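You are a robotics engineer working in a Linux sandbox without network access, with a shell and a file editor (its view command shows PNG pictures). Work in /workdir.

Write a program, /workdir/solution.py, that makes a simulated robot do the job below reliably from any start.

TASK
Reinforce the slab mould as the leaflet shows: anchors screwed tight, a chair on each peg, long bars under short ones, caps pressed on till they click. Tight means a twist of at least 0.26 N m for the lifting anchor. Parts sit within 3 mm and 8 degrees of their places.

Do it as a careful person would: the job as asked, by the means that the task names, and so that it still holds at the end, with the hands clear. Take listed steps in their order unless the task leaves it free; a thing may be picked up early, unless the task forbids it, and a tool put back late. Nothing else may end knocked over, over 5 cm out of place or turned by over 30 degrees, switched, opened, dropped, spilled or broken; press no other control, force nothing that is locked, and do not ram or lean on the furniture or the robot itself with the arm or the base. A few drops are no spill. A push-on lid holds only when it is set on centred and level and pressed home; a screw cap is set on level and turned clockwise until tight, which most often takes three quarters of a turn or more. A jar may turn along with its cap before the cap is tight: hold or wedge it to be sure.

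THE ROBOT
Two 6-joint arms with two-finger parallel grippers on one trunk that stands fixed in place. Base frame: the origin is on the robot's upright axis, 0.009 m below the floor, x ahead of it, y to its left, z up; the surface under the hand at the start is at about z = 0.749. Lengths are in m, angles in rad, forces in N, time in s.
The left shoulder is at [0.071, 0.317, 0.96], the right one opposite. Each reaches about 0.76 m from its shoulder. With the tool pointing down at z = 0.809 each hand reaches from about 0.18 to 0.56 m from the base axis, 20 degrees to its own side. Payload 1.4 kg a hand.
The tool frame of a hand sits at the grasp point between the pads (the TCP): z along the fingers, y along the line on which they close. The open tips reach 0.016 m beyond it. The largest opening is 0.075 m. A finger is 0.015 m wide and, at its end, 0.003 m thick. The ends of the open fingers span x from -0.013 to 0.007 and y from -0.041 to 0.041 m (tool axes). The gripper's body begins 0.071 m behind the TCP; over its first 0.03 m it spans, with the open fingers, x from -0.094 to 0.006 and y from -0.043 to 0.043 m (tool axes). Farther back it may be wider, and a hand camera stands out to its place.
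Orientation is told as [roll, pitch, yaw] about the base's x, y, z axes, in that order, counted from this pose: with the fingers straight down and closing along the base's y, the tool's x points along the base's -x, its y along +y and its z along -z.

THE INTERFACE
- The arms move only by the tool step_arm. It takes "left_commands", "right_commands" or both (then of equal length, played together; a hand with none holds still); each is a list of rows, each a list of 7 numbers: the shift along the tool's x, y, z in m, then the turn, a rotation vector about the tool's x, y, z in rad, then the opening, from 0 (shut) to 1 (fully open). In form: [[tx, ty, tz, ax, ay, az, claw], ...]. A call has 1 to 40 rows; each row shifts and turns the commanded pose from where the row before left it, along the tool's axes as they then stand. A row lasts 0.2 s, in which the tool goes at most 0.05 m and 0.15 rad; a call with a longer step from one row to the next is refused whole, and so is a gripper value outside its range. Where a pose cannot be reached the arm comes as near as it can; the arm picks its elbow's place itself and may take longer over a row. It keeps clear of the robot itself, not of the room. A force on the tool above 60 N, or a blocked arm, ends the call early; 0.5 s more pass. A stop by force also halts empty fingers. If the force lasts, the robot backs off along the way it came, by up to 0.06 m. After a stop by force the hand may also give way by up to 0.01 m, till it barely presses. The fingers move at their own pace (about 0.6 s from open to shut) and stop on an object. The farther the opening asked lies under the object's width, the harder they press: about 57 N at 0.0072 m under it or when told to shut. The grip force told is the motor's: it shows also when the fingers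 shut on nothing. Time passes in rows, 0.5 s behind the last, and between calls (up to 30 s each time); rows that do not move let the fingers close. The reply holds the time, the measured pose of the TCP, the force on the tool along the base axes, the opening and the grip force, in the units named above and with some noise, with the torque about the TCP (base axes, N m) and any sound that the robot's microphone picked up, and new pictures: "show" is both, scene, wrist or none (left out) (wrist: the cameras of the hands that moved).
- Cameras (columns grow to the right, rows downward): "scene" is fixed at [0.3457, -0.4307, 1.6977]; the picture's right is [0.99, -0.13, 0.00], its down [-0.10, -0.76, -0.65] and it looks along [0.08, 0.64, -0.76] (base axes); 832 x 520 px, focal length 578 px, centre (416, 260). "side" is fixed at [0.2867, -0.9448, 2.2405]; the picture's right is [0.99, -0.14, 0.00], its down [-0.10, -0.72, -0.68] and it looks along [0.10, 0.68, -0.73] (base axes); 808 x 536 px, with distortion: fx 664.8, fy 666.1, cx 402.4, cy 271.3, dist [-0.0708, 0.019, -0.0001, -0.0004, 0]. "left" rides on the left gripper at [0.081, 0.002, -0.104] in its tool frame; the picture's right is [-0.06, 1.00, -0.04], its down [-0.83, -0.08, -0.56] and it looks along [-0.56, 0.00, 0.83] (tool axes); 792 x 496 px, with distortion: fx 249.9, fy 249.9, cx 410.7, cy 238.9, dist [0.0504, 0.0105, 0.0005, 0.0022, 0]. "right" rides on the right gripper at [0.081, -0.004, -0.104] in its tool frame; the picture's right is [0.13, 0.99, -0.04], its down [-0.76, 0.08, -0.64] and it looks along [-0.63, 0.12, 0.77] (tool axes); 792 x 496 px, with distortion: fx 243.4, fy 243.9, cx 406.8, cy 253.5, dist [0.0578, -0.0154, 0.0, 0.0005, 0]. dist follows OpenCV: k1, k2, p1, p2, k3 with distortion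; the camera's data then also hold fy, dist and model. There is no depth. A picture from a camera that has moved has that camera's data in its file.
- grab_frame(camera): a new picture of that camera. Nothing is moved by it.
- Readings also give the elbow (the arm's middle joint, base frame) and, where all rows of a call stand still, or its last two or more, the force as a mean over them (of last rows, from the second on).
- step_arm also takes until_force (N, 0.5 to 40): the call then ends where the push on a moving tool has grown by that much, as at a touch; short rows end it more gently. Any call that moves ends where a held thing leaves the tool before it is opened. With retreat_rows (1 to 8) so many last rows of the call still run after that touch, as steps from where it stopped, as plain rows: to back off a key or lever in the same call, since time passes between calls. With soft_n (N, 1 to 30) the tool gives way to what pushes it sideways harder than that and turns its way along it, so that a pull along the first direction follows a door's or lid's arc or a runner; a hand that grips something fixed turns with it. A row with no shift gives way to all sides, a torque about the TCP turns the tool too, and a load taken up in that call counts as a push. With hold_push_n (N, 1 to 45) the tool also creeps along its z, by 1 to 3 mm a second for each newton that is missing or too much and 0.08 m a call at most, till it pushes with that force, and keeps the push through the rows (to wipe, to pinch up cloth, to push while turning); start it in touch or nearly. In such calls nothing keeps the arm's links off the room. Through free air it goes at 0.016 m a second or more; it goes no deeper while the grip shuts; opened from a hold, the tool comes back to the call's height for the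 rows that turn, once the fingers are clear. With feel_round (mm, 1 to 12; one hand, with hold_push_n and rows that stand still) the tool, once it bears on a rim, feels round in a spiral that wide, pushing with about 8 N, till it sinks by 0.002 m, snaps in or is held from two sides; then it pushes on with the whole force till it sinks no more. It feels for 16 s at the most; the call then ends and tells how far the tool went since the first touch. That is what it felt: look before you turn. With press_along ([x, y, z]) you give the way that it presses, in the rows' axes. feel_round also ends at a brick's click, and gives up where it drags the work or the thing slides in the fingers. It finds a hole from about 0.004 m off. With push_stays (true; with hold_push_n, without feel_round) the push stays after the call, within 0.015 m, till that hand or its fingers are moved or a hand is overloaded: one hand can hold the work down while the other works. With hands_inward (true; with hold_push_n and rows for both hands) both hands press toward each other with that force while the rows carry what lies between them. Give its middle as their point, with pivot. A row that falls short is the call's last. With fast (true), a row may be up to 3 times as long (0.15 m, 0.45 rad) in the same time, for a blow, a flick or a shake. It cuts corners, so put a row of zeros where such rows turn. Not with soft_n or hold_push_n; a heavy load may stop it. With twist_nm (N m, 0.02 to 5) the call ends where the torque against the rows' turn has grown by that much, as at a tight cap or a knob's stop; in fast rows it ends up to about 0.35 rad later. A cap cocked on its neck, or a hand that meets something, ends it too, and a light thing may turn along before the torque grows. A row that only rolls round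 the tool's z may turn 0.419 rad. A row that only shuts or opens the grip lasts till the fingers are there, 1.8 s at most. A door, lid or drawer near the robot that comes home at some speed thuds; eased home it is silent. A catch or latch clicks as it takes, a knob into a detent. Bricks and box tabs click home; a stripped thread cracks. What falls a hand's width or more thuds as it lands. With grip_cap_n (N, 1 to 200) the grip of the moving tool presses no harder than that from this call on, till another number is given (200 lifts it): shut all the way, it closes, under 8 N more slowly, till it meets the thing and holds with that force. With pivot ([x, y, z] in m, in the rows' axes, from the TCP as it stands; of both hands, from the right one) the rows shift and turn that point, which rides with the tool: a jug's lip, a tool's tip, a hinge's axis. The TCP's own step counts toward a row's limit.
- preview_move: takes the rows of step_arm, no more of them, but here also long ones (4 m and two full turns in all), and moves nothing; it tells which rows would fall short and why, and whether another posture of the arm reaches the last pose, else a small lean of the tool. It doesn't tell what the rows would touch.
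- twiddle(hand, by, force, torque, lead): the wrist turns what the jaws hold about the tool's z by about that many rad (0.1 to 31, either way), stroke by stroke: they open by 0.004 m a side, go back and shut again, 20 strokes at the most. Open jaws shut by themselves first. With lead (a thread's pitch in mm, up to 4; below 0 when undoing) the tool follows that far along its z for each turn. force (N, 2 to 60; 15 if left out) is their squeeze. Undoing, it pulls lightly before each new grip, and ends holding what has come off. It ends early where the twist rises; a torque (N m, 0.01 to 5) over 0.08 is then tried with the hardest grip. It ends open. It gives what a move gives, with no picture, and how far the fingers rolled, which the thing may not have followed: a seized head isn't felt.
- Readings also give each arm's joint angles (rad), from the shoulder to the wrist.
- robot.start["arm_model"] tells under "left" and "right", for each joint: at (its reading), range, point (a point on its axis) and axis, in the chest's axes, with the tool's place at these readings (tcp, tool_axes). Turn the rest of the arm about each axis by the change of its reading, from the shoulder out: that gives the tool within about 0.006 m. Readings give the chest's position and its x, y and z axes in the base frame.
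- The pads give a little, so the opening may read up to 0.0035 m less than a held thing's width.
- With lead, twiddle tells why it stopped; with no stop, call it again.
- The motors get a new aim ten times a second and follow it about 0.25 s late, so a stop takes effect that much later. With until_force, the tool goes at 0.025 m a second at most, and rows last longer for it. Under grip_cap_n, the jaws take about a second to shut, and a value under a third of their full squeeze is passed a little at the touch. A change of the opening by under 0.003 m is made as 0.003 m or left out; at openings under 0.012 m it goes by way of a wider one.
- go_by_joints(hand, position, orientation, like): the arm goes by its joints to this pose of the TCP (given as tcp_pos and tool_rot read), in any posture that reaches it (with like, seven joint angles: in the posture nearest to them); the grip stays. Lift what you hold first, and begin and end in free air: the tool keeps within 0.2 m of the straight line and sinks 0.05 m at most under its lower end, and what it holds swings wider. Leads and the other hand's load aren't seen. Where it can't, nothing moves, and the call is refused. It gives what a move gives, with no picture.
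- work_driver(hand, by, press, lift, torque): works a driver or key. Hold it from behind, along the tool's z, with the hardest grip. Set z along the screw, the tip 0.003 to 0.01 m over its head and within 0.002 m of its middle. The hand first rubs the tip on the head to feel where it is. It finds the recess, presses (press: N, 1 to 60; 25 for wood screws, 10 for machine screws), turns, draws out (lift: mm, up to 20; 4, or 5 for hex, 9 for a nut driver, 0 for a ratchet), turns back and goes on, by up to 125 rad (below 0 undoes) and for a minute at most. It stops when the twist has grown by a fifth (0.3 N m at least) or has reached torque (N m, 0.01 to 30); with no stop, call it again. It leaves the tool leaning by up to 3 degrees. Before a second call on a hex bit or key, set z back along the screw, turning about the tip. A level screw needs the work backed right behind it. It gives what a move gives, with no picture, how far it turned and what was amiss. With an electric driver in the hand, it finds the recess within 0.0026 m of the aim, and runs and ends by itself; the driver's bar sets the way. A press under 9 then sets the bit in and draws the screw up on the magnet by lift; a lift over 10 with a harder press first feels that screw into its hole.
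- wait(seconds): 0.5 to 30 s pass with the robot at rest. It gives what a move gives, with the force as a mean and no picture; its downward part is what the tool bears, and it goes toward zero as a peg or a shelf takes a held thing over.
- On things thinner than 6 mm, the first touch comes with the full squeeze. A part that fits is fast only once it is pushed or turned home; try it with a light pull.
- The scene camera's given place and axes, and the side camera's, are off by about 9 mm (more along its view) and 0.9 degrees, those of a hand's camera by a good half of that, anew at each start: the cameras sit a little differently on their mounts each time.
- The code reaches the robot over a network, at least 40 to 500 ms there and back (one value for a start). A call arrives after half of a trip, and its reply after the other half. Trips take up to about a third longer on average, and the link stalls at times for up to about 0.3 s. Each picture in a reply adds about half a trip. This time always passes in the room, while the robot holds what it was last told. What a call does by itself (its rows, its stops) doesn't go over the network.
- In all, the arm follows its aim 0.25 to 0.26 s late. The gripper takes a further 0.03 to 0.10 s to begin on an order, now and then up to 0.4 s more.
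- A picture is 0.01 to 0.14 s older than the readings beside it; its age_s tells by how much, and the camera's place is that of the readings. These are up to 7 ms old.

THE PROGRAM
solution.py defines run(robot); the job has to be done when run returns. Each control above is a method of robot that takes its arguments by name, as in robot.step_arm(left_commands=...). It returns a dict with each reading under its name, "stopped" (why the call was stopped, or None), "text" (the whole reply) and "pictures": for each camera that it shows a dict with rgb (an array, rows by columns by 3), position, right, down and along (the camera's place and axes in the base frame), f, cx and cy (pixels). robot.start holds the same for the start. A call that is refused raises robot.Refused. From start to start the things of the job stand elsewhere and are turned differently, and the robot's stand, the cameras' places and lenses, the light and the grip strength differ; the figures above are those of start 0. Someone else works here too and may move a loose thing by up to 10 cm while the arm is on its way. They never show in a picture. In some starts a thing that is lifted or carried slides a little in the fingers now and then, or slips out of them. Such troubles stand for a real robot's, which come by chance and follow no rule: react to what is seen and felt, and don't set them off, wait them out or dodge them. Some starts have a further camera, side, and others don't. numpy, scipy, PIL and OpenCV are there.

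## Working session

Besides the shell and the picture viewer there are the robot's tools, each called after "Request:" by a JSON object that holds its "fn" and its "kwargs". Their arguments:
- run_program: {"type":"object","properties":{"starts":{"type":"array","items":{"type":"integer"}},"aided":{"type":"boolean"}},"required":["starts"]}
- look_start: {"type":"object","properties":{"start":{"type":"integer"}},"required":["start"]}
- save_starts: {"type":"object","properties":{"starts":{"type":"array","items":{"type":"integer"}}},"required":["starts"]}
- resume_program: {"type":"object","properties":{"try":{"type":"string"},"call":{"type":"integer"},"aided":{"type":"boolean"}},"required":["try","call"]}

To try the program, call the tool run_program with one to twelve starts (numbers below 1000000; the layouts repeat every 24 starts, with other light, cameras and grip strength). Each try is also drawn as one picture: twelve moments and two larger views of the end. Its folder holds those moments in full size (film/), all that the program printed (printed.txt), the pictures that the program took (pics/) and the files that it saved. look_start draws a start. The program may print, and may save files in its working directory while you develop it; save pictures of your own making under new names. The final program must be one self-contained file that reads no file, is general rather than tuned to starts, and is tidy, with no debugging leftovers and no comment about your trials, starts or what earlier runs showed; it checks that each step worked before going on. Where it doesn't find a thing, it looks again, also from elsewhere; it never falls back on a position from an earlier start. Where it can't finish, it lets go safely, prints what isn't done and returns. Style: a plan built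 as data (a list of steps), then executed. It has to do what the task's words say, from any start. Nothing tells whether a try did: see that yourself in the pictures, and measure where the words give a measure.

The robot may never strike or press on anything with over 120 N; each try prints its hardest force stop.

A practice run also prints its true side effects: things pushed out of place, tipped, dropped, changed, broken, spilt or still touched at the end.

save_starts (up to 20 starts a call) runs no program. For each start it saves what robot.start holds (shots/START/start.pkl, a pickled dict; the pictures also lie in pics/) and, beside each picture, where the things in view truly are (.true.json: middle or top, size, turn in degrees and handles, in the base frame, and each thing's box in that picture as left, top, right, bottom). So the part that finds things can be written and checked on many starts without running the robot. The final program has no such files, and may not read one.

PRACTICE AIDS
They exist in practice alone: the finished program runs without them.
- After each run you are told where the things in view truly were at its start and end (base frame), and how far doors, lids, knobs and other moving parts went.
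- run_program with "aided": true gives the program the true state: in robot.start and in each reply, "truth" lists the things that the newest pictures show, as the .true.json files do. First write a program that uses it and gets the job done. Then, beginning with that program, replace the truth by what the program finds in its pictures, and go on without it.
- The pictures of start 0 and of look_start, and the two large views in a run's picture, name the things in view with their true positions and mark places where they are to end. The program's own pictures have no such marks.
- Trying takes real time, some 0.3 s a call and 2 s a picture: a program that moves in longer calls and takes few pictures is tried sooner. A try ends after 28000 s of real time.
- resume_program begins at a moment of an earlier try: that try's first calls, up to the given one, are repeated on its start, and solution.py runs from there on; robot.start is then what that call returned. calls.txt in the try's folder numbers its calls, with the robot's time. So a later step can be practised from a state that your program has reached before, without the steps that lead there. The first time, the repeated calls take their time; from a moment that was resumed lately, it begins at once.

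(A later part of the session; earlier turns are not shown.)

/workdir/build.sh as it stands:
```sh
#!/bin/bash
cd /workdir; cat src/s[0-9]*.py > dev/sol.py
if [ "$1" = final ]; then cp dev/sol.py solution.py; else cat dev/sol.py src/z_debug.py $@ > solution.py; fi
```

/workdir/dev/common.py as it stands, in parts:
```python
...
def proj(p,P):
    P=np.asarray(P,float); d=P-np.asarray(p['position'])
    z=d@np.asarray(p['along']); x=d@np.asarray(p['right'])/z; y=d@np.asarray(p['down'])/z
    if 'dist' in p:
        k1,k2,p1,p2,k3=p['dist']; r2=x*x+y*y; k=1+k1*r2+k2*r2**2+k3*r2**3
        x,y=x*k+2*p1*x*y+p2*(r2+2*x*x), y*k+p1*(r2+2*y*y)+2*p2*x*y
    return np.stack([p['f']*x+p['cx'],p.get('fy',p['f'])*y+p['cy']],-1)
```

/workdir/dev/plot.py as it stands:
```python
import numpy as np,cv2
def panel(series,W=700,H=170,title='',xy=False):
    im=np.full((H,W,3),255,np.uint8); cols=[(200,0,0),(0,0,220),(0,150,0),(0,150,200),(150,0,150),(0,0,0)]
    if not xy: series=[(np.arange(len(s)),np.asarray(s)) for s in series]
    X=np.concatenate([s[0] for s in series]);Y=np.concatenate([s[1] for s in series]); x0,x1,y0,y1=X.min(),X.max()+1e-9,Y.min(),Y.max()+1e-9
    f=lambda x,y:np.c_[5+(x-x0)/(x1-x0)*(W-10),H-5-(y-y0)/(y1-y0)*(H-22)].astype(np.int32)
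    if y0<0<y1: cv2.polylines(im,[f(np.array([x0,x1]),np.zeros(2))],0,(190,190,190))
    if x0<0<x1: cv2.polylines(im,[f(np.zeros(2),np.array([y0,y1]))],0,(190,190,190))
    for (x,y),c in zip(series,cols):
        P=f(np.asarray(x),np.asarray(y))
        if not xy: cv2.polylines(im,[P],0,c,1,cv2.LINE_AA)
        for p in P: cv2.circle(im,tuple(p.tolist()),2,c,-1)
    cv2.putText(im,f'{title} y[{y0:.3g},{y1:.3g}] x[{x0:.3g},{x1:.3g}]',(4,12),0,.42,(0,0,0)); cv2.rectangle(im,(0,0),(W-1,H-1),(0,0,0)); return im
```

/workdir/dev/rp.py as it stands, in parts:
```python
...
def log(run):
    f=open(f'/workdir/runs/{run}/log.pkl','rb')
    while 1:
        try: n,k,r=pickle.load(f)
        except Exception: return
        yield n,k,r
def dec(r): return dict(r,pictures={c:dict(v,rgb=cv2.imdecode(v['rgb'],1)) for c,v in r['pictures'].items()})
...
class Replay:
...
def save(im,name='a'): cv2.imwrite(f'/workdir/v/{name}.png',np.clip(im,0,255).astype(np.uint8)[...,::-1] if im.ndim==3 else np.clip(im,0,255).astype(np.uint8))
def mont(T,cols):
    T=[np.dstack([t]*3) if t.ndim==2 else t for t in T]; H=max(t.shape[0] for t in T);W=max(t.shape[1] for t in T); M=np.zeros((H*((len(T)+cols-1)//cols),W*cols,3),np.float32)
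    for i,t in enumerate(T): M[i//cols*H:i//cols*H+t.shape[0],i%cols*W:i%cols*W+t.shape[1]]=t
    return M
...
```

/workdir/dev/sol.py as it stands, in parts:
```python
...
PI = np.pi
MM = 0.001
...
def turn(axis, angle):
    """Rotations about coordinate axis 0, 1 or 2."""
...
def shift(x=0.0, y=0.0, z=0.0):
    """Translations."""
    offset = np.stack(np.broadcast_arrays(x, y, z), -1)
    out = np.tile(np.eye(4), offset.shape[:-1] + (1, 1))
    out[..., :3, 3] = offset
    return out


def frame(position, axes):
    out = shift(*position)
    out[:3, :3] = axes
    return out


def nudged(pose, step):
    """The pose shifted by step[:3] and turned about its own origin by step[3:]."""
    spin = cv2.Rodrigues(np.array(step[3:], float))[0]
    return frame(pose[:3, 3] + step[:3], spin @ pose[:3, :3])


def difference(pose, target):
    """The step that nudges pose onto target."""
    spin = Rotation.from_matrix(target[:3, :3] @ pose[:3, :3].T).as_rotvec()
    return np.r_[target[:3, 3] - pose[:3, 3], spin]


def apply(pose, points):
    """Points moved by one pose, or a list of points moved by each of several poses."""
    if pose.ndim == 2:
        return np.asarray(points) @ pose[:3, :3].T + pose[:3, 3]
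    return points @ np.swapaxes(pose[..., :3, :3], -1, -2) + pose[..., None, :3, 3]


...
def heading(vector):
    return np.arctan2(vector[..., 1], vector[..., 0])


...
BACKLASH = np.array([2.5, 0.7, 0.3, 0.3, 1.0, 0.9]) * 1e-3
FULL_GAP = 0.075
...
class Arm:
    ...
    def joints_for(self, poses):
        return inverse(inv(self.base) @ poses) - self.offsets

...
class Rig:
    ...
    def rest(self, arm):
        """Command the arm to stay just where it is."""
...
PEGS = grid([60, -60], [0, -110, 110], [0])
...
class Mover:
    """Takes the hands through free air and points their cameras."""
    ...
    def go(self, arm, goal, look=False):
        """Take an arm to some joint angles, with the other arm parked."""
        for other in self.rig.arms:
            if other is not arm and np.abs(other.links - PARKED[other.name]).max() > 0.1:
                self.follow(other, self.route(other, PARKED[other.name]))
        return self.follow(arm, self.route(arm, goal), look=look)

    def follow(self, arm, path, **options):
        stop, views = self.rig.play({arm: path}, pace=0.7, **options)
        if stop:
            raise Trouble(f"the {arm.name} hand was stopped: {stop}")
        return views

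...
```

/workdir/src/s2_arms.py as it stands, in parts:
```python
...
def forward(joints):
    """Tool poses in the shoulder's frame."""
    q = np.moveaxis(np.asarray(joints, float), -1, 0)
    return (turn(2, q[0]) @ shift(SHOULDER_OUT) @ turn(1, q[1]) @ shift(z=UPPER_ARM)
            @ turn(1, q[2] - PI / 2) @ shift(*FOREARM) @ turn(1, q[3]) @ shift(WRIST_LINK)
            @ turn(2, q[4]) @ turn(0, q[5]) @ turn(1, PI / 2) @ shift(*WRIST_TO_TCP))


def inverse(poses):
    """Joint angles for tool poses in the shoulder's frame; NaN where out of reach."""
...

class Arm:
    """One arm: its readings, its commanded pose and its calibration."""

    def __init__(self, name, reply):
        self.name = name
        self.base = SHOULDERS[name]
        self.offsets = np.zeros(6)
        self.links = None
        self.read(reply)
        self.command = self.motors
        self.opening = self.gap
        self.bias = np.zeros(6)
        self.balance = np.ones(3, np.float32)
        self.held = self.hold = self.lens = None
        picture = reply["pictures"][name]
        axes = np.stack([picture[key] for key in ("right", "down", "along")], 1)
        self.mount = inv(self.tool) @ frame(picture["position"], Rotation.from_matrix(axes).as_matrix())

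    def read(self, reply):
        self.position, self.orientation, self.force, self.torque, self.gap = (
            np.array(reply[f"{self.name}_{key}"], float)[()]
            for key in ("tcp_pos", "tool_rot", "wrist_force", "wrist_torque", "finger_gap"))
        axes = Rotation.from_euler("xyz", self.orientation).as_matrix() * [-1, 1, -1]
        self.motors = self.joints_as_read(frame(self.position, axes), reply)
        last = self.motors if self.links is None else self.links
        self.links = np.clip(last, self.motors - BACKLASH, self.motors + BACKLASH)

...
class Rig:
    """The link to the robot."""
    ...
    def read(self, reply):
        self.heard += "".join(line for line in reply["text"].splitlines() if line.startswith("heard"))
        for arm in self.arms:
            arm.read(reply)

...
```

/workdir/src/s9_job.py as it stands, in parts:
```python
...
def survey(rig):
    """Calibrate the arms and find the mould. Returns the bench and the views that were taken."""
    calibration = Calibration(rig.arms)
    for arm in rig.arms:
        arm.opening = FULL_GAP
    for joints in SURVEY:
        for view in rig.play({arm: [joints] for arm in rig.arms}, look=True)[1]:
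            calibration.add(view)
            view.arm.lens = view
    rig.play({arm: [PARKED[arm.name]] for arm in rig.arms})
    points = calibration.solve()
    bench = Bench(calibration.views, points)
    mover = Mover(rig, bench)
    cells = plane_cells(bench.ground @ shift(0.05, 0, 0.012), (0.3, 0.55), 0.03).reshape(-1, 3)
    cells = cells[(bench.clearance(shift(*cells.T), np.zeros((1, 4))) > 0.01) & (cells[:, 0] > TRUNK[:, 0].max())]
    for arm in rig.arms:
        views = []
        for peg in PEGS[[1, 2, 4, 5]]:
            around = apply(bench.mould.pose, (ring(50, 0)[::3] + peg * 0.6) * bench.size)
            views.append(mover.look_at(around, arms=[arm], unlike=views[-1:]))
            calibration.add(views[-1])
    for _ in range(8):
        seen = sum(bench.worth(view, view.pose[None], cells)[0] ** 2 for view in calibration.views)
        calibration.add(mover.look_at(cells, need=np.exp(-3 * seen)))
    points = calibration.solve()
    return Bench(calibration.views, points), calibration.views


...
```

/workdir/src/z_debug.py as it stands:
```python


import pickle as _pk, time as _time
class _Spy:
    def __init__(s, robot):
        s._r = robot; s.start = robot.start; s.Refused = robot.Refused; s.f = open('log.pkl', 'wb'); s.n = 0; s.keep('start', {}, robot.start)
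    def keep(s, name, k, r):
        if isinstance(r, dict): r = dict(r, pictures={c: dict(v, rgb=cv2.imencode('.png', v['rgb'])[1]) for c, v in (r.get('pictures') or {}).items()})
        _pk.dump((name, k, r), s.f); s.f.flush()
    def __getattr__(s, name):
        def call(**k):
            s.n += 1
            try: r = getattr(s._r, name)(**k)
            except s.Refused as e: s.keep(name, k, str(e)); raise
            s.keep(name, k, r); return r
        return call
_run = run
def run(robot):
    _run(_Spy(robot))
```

Request:
{"fn": "run_program", "kwargs": {"starts": [241], "aided": true}}

```text
start 241: the program ran to its end; ended at 12 s after 11 calls; force stops 0; side effects: none; picture: runs/023_start241/film.png
truly, at the start (base frame, m): bar chair middle [0.564, -0.234, 0.768], turned -26.0 degrees; bar chair middle [0.49, -0.319, 0.768], turned 179.0 degrees; bar chair middle [0.381, -0.345, 0.768], turned 178.0 degrees; bar chair middle [0.52, -0.429, 0.768], turned -68.0 degrees; bar chair middle [0.401, -0.402, 0.768], turned -138.0 degrees; bar chair middle [0.62, -0.08, 0.768], turned 137.0 degrees; short ribbed bar middle [0.459, 0.409, 0.765], turned -96.0 degrees; short ribbed bar middle [0.455, 0.368, 0.765], turned -96.0 degrees; short ribbed bar middle [0.45, 0.325, 0.765], turned -96.0 degrees; long ribbed bar middle [0.445, 0.286, 0.765], turned -96.0 degrees; long ribbed bar middle [0.441, 0.245, 0.765], turned -96.0 degrees; chair cap middle [0.445, -0.223, 0.752], turned -174.0 degrees; chair cap middle [0.662, -0.272, 0.752], turned 58.0 degrees; chair cap middle [0.43, -0.503, 0.752], turned 166.0 degrees; chair cap middle [0.207, -0.079, 0.752], turned 12.0 degrees; chair cap middle [0.228, -0.335, 0.752], turned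 152.0 degrees
truly, at the end (base frame, m): bar chair middle [0.564, -0.234, 0.768], turned -26.0 degrees; bar chair middle [0.49, -0.319, 0.768], turned 179.0 degrees; bar chair middle [0.381, -0.345, 0.768], turned 178.0 degrees; bar chair middle [0.52, -0.429, 0.768], turned -68.0 degrees; bar chair middle [0.401, -0.402, 0.768], turned -138.0 degrees; bar chair middle [0.62, -0.08, 0.768], turned 137.0 degrees; short ribbed bar middle [0.459, 0.409, 0.765], turned -96.0 degrees; short ribbed bar middle [0.455, 0.368, 0.765], turned -96.0 degrees; short ribbed bar middle [0.45, 0.325, 0.765], turned -96.0 degrees; long ribbed bar middle [0.445, 0.286, 0.765], turned -96.0 degrees; long ribbed bar middle [0.441, 0.245, 0.765], turned -96.0 degrees; chair cap middle [0.445, -0.223, 0.752], turned -174.0 degrees; chair cap middle [0.662, -0.272, 0.752], turned 58.0 degrees; chair cap middle [0.43, -0.503, 0.752], turned 166.0 degrees; chair cap middle [0.207, -0.079, 0.752], turned 12.0 degrees; chair cap middle [0.228, -0.335, 0.752], turned 152.0 degrees
[ -1.2 -14.8  -9.8  14.1   3.5 -10.2] [ -0.9 -14.8  -8.4  11.9   4.6  -9.2] [ -2. -15.  -9.  13.   5. -10.] [0.4234, 0.2997, 0.9349]
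[ -1.2 -14.8  -9.8  14.1   3.5 -10.2] [ -0.9 -14.8  -8.4  11.9   4.6  -9.2] [ -2. -15.  -9.  13.   5. -10.] [0.4234, 0.2997, 0.9349]
[ -1.2 -14.8  -9.8  14.1   3.5 -10.2] [ -0.9 -14.8  -8.4  11.9   4.6  -9.2] [ -2. -15.  -9.  13.   5. -10.] [0.4234, 0.2997, 0.9349]
[ -1.2 -14.8  -9.8  14.1   3.5 -10.2] [ -0.9 -14.8  -8.4  11.9   4.6  -9.2] [ -2. -15.  -9.  13.   5. -10.] [0.4234, 0.2997, 0.9349]
[ -1.2 -14.8  -9.8  14.1   3.5 -10.2] [ -0.9 -14.8  -8.4  11.9   4.6  -9.2] [ -2. -15.  -9.  13.   5. -10.] [0.4234, 0.2997, 0.9349]
[ -1.2 -14.8  -9.8  14.1   3.5 -10.2] [ -0.9 -14.8  -8.4  11.9   4.6  -9.2] [ -2. -15.  -9.  13.   5. -10.] [0.4234, 0.2997, 0.9349]
[ -1.2 -14.8  -9.8  14.1   3.5 -10.2] [ -0.9 -14.8  -8.4  11.9   4.6  -9.2] [ -2. -15.  -9.  13.   5. -10.] [0.4234, 0.2997, 0.9349]
[ -1.2 -14.8  -9.8  14.1   3.5 -10.2] [ -0.9 -14.8  -8.4  11.9   4.6  -9.2] [ -2. -15.  -9.  13.   5. -10.] [0.4234, 0.2997, 0.9349]
[ -1.2 -14.8  -9.8  14.1   3.5 -10.2] [ -0.9 -14.8  -8.4  11.9   4.6  -9.2] [ -2. -15.  -9.  13.   5. -10.] [0.4234, 0.2997, 0.9349]
[ -1.2 -14.8  -9.8  14.1   3.5 -10.2] [ -0.9 -14.8  -8.4  11.9   4.6  -9.2] [ -2. -15.  -9.  13.   5. -10.] [0.4234, 0.2997, 0.9349]
```

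```bash
cd /workdir/dev && python3 - <<'EOF'
from rp import *
L=[dec(r)['pictures']['left'] for n,k,r in log('023_start241') if n!='start' and r['pictures']]
g=[cv2.cvtColor(p['rgb'],cv2.COLOR_RGB2GRAY) for p in L]; m=np.zeros_like(g[0]); m[60:220,250:550]=1
P=cv2.goodFeaturesToTrack(g[0],100,.02,8,mask=m)
for im,p in zip(g,L):
    Q=cv2.calcOpticalFlowPyrLK(g[0],im,P,None)[0]; 
    from common import proj
    X=L[0]['position']+.3*(L[0]['along']-.4*L[0]['down']); print(np.median((Q-P)[:,0],0),proj(p,X)-proj(L[0],X))
EOF
```

```text
[0. 0.] [0. 0.]
[0.0156 0.0386] [0. 0.]
[0.0263 0.0209] [0. 0.]
[-0.0053 -0.002 ] [0. 0.]
[0.0145 0.0097] [-0.      0.0103]
[0.0342 0.0721] [-0.      0.0103]
[0.0152 0.0425] [-0.      0.0103]
[0.0223 0.0495] [-0.      0.0103]
[0.0178 0.0496] [-0.      0.0103]
[0.0518 0.0409] [-0.      0.0103]
```

```bash
cd /workdir/dev && python3 - <<'EOF'
from rp import *
L=[(k,r) for n,k,r in log('022_start241') if n!='start']
D=[np.r_[r['left_tcp_pos'],r['right_tcp_pos']] for k,r in L if len(k['left_commands']) in(14,26)]
print(len(D))
for g in np.array(D)[-20:].reshape(4,5,6): print(np.round((g-g.mean(0))*1e3,1).T.tolist())
P=np.array([np.r_[r['left_tcp_pos'],r['right_tcp_pos']] for k,r in L[59:96]]); print(np.round(np.diff(P,axis=0)*1e3,1).T.tolist())
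EOF
```

```text
20
[[0.0, -0.1, 0.1, 0.1, -0.1], [-0.6, 0.1, -0.3, 0.5, 0.2], [-1.3, 0.7, -0.0, 0.2, 0.5], [0.0, -0.8, 1.1, -0.5, 0.0], [0.3, -0.3, -0.3, 0.2, 0.3], [-0.8, 0.1, -0.6, 1.2, 0.0]]
[[-1.0, 0.4, -0.2, -0.1, 0.9], [-0.6, -0.0, -0.0, 0.6, 0.1], [-0.2, -0.5, -0.3, 0.4, 0.6], [-0.4, -0.5, 0.8, 0.6, -0.3], [-0.1, -0.4, 0.1, 0.4, 0.1], [-0.8, 0.3, 0.4, 0.4, -0.3]]
[[-0.1, -1.0, 1.3, -0.7, 0.5], [-1.0, 0.1, 0.9, -0.1, 0.2], [0.0, 0.6, 0.5, -0.7, -0.5], [-0.2, -0.4, -0.1, 0.1, 0.4], [-0.1, 0.2, 0.5, -0.0, -0.6], [0.6, -0.1, -0.1, 0.3, -0.5]]
[[-0.2, -0.7, 0.1, 1.4, -0.8], [0.3, -0.2, -0.3, 0.5, -0.2], [-0.1, 0.2, -0.3, 0.7, -0.7], [0.2, -0.3, -0.3, -0.2, 0.5], [-0.4, 0.5, -0.1, -0.7, 0.5], [-0.2, 0.0, 0.5, -0.4, -0.1]]
[[-1.8, -1.1, -1.6, -2.4, -0.8, -0.9, -2.4, 0.1, -0.3, 0.3, 0.7, -0.2, 0.4, 0.9, 0.4, 1.5, 0.9, 2.3, 1.0, 1.2, 0.6, 2.0, 0.6, 1.1, 0.0, -0.3, -0.2, -0.2, -0.2, -1.7, 0.3, -1.3, -1.0, -1.1, -2.2, -1.2], [0.5, -0.2, 0.1, 0.1, 1.4, 0.9, 0.6, 0.1, -0.4, -0.2, -0.2, -0.2, -0.1, -0.5, -0.4, -0.2, -0.9, -0.2, -1.2, -0.1, -1.5, 0.5, -0.8, -0.3, 0.1, 0.1, 0.1, 0.6, 0.2, 0.1, 0.2, 0.4, 1.8, 0.1, 0.6, 0.1], [-0.4, -0.1, -0.7, 0.0, -0.2, -0.3, -1.8, -0.3, -0.8, 0.1, 0.0, 0.1, 0.0, 1.3, 1.1, 1.1, 0.7, 1.9, 0.9, 1.4, 0.6, 3.4, 0.6, 0.3, 0.1, 0.0, -0.1, 0.1, 0.0, 0.0, -1.1, -1.2, -0.9, -1.4, -1.5, -1.8], [-1.8, -1.2, -1.1, -1.2, -1.4, -1.3, -0.4, -2.1, 0.0, 0.2, 0.2, 1.1, -0.3, 0.5, 0.7, 1.9, 0.9, 0.5, 0.6, 2.1, 1.0, 1.2, 1.5, 0.6, 0.4, 0.0, 0.0, -0.5, 0.1, -0.5, -1.2, -1.6, -1.3, -0.8, -1.1, -2.0], [0.2, -0.1, -0.2, 0.1, 0.6, -0.2, 0.4, 0.2, 0.2, -0.1, 0.1, -0.8, 0.3, -0.4, 0.1, 0.1, -0.4, -0.3, 0.1, -0.4, -0.2, -1.2, -0.4, -0.7, 0.3, -0.2, -0.1, 0.5, 0.1, 0.4, -0.2, 1.0, 0.0, 0.0, 1.4, 0.0], [0.1, 0.0, -0.1, -1.1, -0.6, -1.6, -0.4, -1.6, -0.1, 0.0, 0.0, -0.2, -0.1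, 1.4, 0.4, 1.4, 0.9, 0.5, 2.6, 1.6, 0.7, 1.5, 1.8, 1.3, 0.0, -0.2, 0.1, -0.1, 0.0, -1.3, -1.0, -0.9, -2.4, -0.8, -0.3, -2.1]]
```

```bash
cd /workdir && python3 - <<'EOF'
p='src/s2_arms.py'; s=open(p).read()
s=s.replace('''        self.links = None
        self.read(reply)
''','''        self.links = self.bracket = None
        self.read(reply)
''').replace('''        picture = reply["pictures"][name]
        axes = np.stack([picture[key] for key in ("right", "down", "along")], 1)
        self.mount = inv(self.tool) @ frame(picture["position"], Rotation.from_matrix(axes).as_matrix())
''','''        self.mount = self.bracket = inv(self.tool) @ camera_pose(reply["pictures"][name])
''').replace('''        self.motors = self.joints_as_read''','''        if self.bracket is not None and self.name in (reply.get("pictures") or ()):
            axes = (camera_pose(reply["pictures"][self.name]) @ inv(self.bracket))[:3, :3]
        self.motors = self.joints_as_read''').replace('''class Arm:''','''def camera_pose(picture):
    axes = np.stack([picture[key] for key in ("right", "down", "along")], 1)
    return frame(picture["position"], Rotation.from_matrix(axes).as_matrix())


class Arm:''')
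open(p,'w').write(s)
EOF
./build.sh; cd dev; cat > t6.py <<'EOF'
from rp import *
from plot import panel
S=[[] for j in range(6)]
for run in sys.argv[1:]:
    R=Replay(run); rig=Rig(R); cmd={a:forward(a.command) for a in rig.arms}; D=[]
    for n,k,r in R.it:
        if n!='step_arm': continue
        rig.read(r)
        for a in rig.arms:
            rows=k.get(a.name+'_commands')
            if not rows: continue
            Q=[inverse(cmd[a])]
            for row in rows:
                if any(row[:6]): cmd[a]=cmd[a]@nudged(np.eye(4),np.array(row[:6])); Q.append(inverse(cmd[a]))
            if len(Q)>3: D.append(np.r_[a.motors-Q[-1],Q[-1]-Q[-4],np.hypot(*cmd[a][:2,3])])
    D=np.array(D); o=[]
    for j in range(6):
        g=abs(D[:,6+j])>.02; A=np.c_[-np.sign(D[g,6+j]),np.ones(g.sum())]; x=np.linalg.lstsq(A,D[g,j]*1e3,rcond=None)[0]; o.append(np.round([*x,np.std(A@x-D[g,j]*1e3)],1).tolist()); S[j].append((D[g,12]*np.sign(D[g,6+j]),D[g,j]*1e3))
    print(run,o)
save(mont([panel(S[j][:6],W=420,H=220,xy=True,title=f'J{j+1}') for j in range(6)],3))
EOF
rm ../v/a.png; python3 t6.py 021_start24{0,4} 020_start{251,255,258,262}
```

```text
021_start240 [[4.7, 1.1, 2.3], [11.4, 2.8, 7.9], [7.5, -4.7, 9.7], [8.3, 5.8, 14.3], [8.4, -1.5, 3.1], [5.8, 0.6, 3.7]]
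021_start244 [[5.1, -0.1, 3.2], [11.5, 2.5, 7.4], [8.9, -4.2, 14.2], [6.6, 2.2, 9.1], [7.4, -0.4, 2.5], [8.3, 0.7, 3.9]]
020_start251 [[2.6, 0.6, 3.7], [10.7, 1.6, 7.1], [7.0, -3.6, 12.8], [8.1, -4.0, 4.4], [7.5, -0.1, 2.7], [6.5, -0.3, 4.7]]
020_start255 [[3.4, 0.7, 1.9], [11.4, 2.4, 3.7], [6.8, -4.6, 6.2], [6.0, -3.4, 0.8], [7.8, -1.4, 1.6], [7.3, 0.2, 2.7]]
020_start258 [[3.9, -0.1, 4.7], [10.4, 1.1, 7.3], [4.7, -3.6, 12.6], [1.9, -4.1, 0.5], [7.7, -0.3, 1.4], [7.1, 0.1, 4.3]]
020_start262 [[2.9, 0.9, 2.3], [12.0, -2.0, 5.9], [9.9, 2.4, 8.3], [7.0, 1.9, 1.9], [7.8, -0.5, 2.6], [7.5, -0.4, 2.8]]
```

View /workdir/v/a.png

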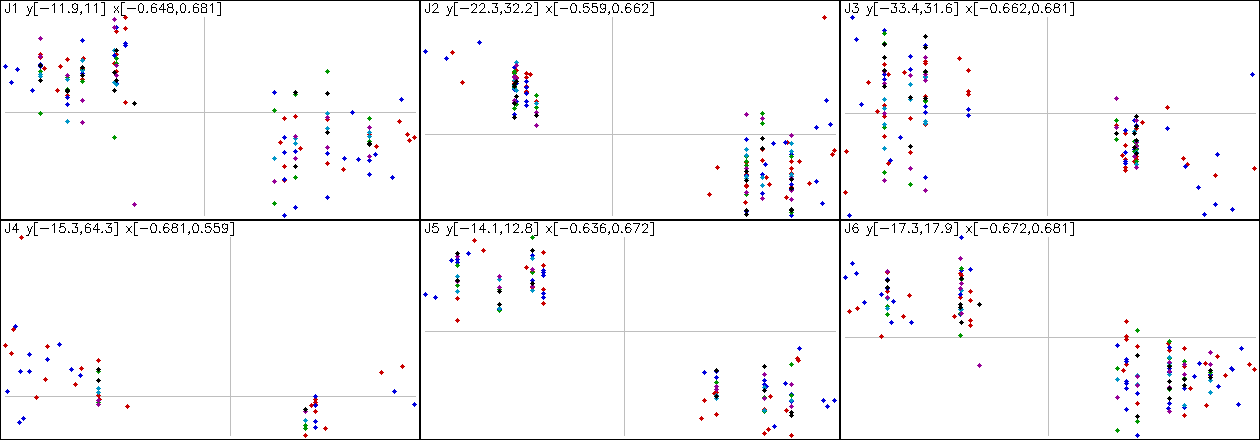

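```bash
cd /workdir && python3 - <<'EOF'
p='src/s9_job.py'; s=open(p).read()
s=s.replace('''        arm.opening = FULL_GAP
    for joints''','''        rig.rest(arm)
        arm.opening = FULL_GAP
    for joints''')
open(p,'w').write(s)
EOF
cat > dev/x_servo.py <<'EOF'

FRICTION = np.array([4, 13, 6.5, 6.5, 6, 7]) * 1e-3
def _run(robot):
    rig = Rig(robot)
    bench, views = survey(rig); m=Mover(rig,bench); out=[]
    print(np.round(bench.mould.middle,3), round(bench.size*1e3,3), round(bench.mould.match,2))
    for k,peg in enumerate(PEGS[[1,2,4,5]]):
        P=apply(bench.mould.pose,(peg*.5+[0,0,60])*bench.size); arm=min(rig.arms,key=lambda a:norm(P-a.base[:3,3])); r=norm((P-arm.base[:3,3])[:2])
        T=shift(*P)@turn(2,heading(P-arm.base[:3,3])+.3*(-1)**k)@turn(1,PI-np.clip((r-.4)*3,.1,.8))
        for f in (0,.8):
            m.go(arm,arm.joints_for(shift(z=.045)@T)); bias=np.zeros(6); E=[]
            for h in (35,28,21,15,10,6,3,0,0,0,0):
                G=shift(z=h*MM)@T; q=arm.joints_for(G)
                m.follow(arm,[q+bias+f*np.tanh((q-arm.links)/.002)*(FRICTION+BACKLASH)]); bias+=(.5 if f else .75)*(q-arm.links); E.append(difference(G,arm.tool))
            out.append((f,E))
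    _pk.dump(out,open('h.pkl','wb'))
EOF
./build.sh dev/x_servo.py
```

```text
(no output)
```

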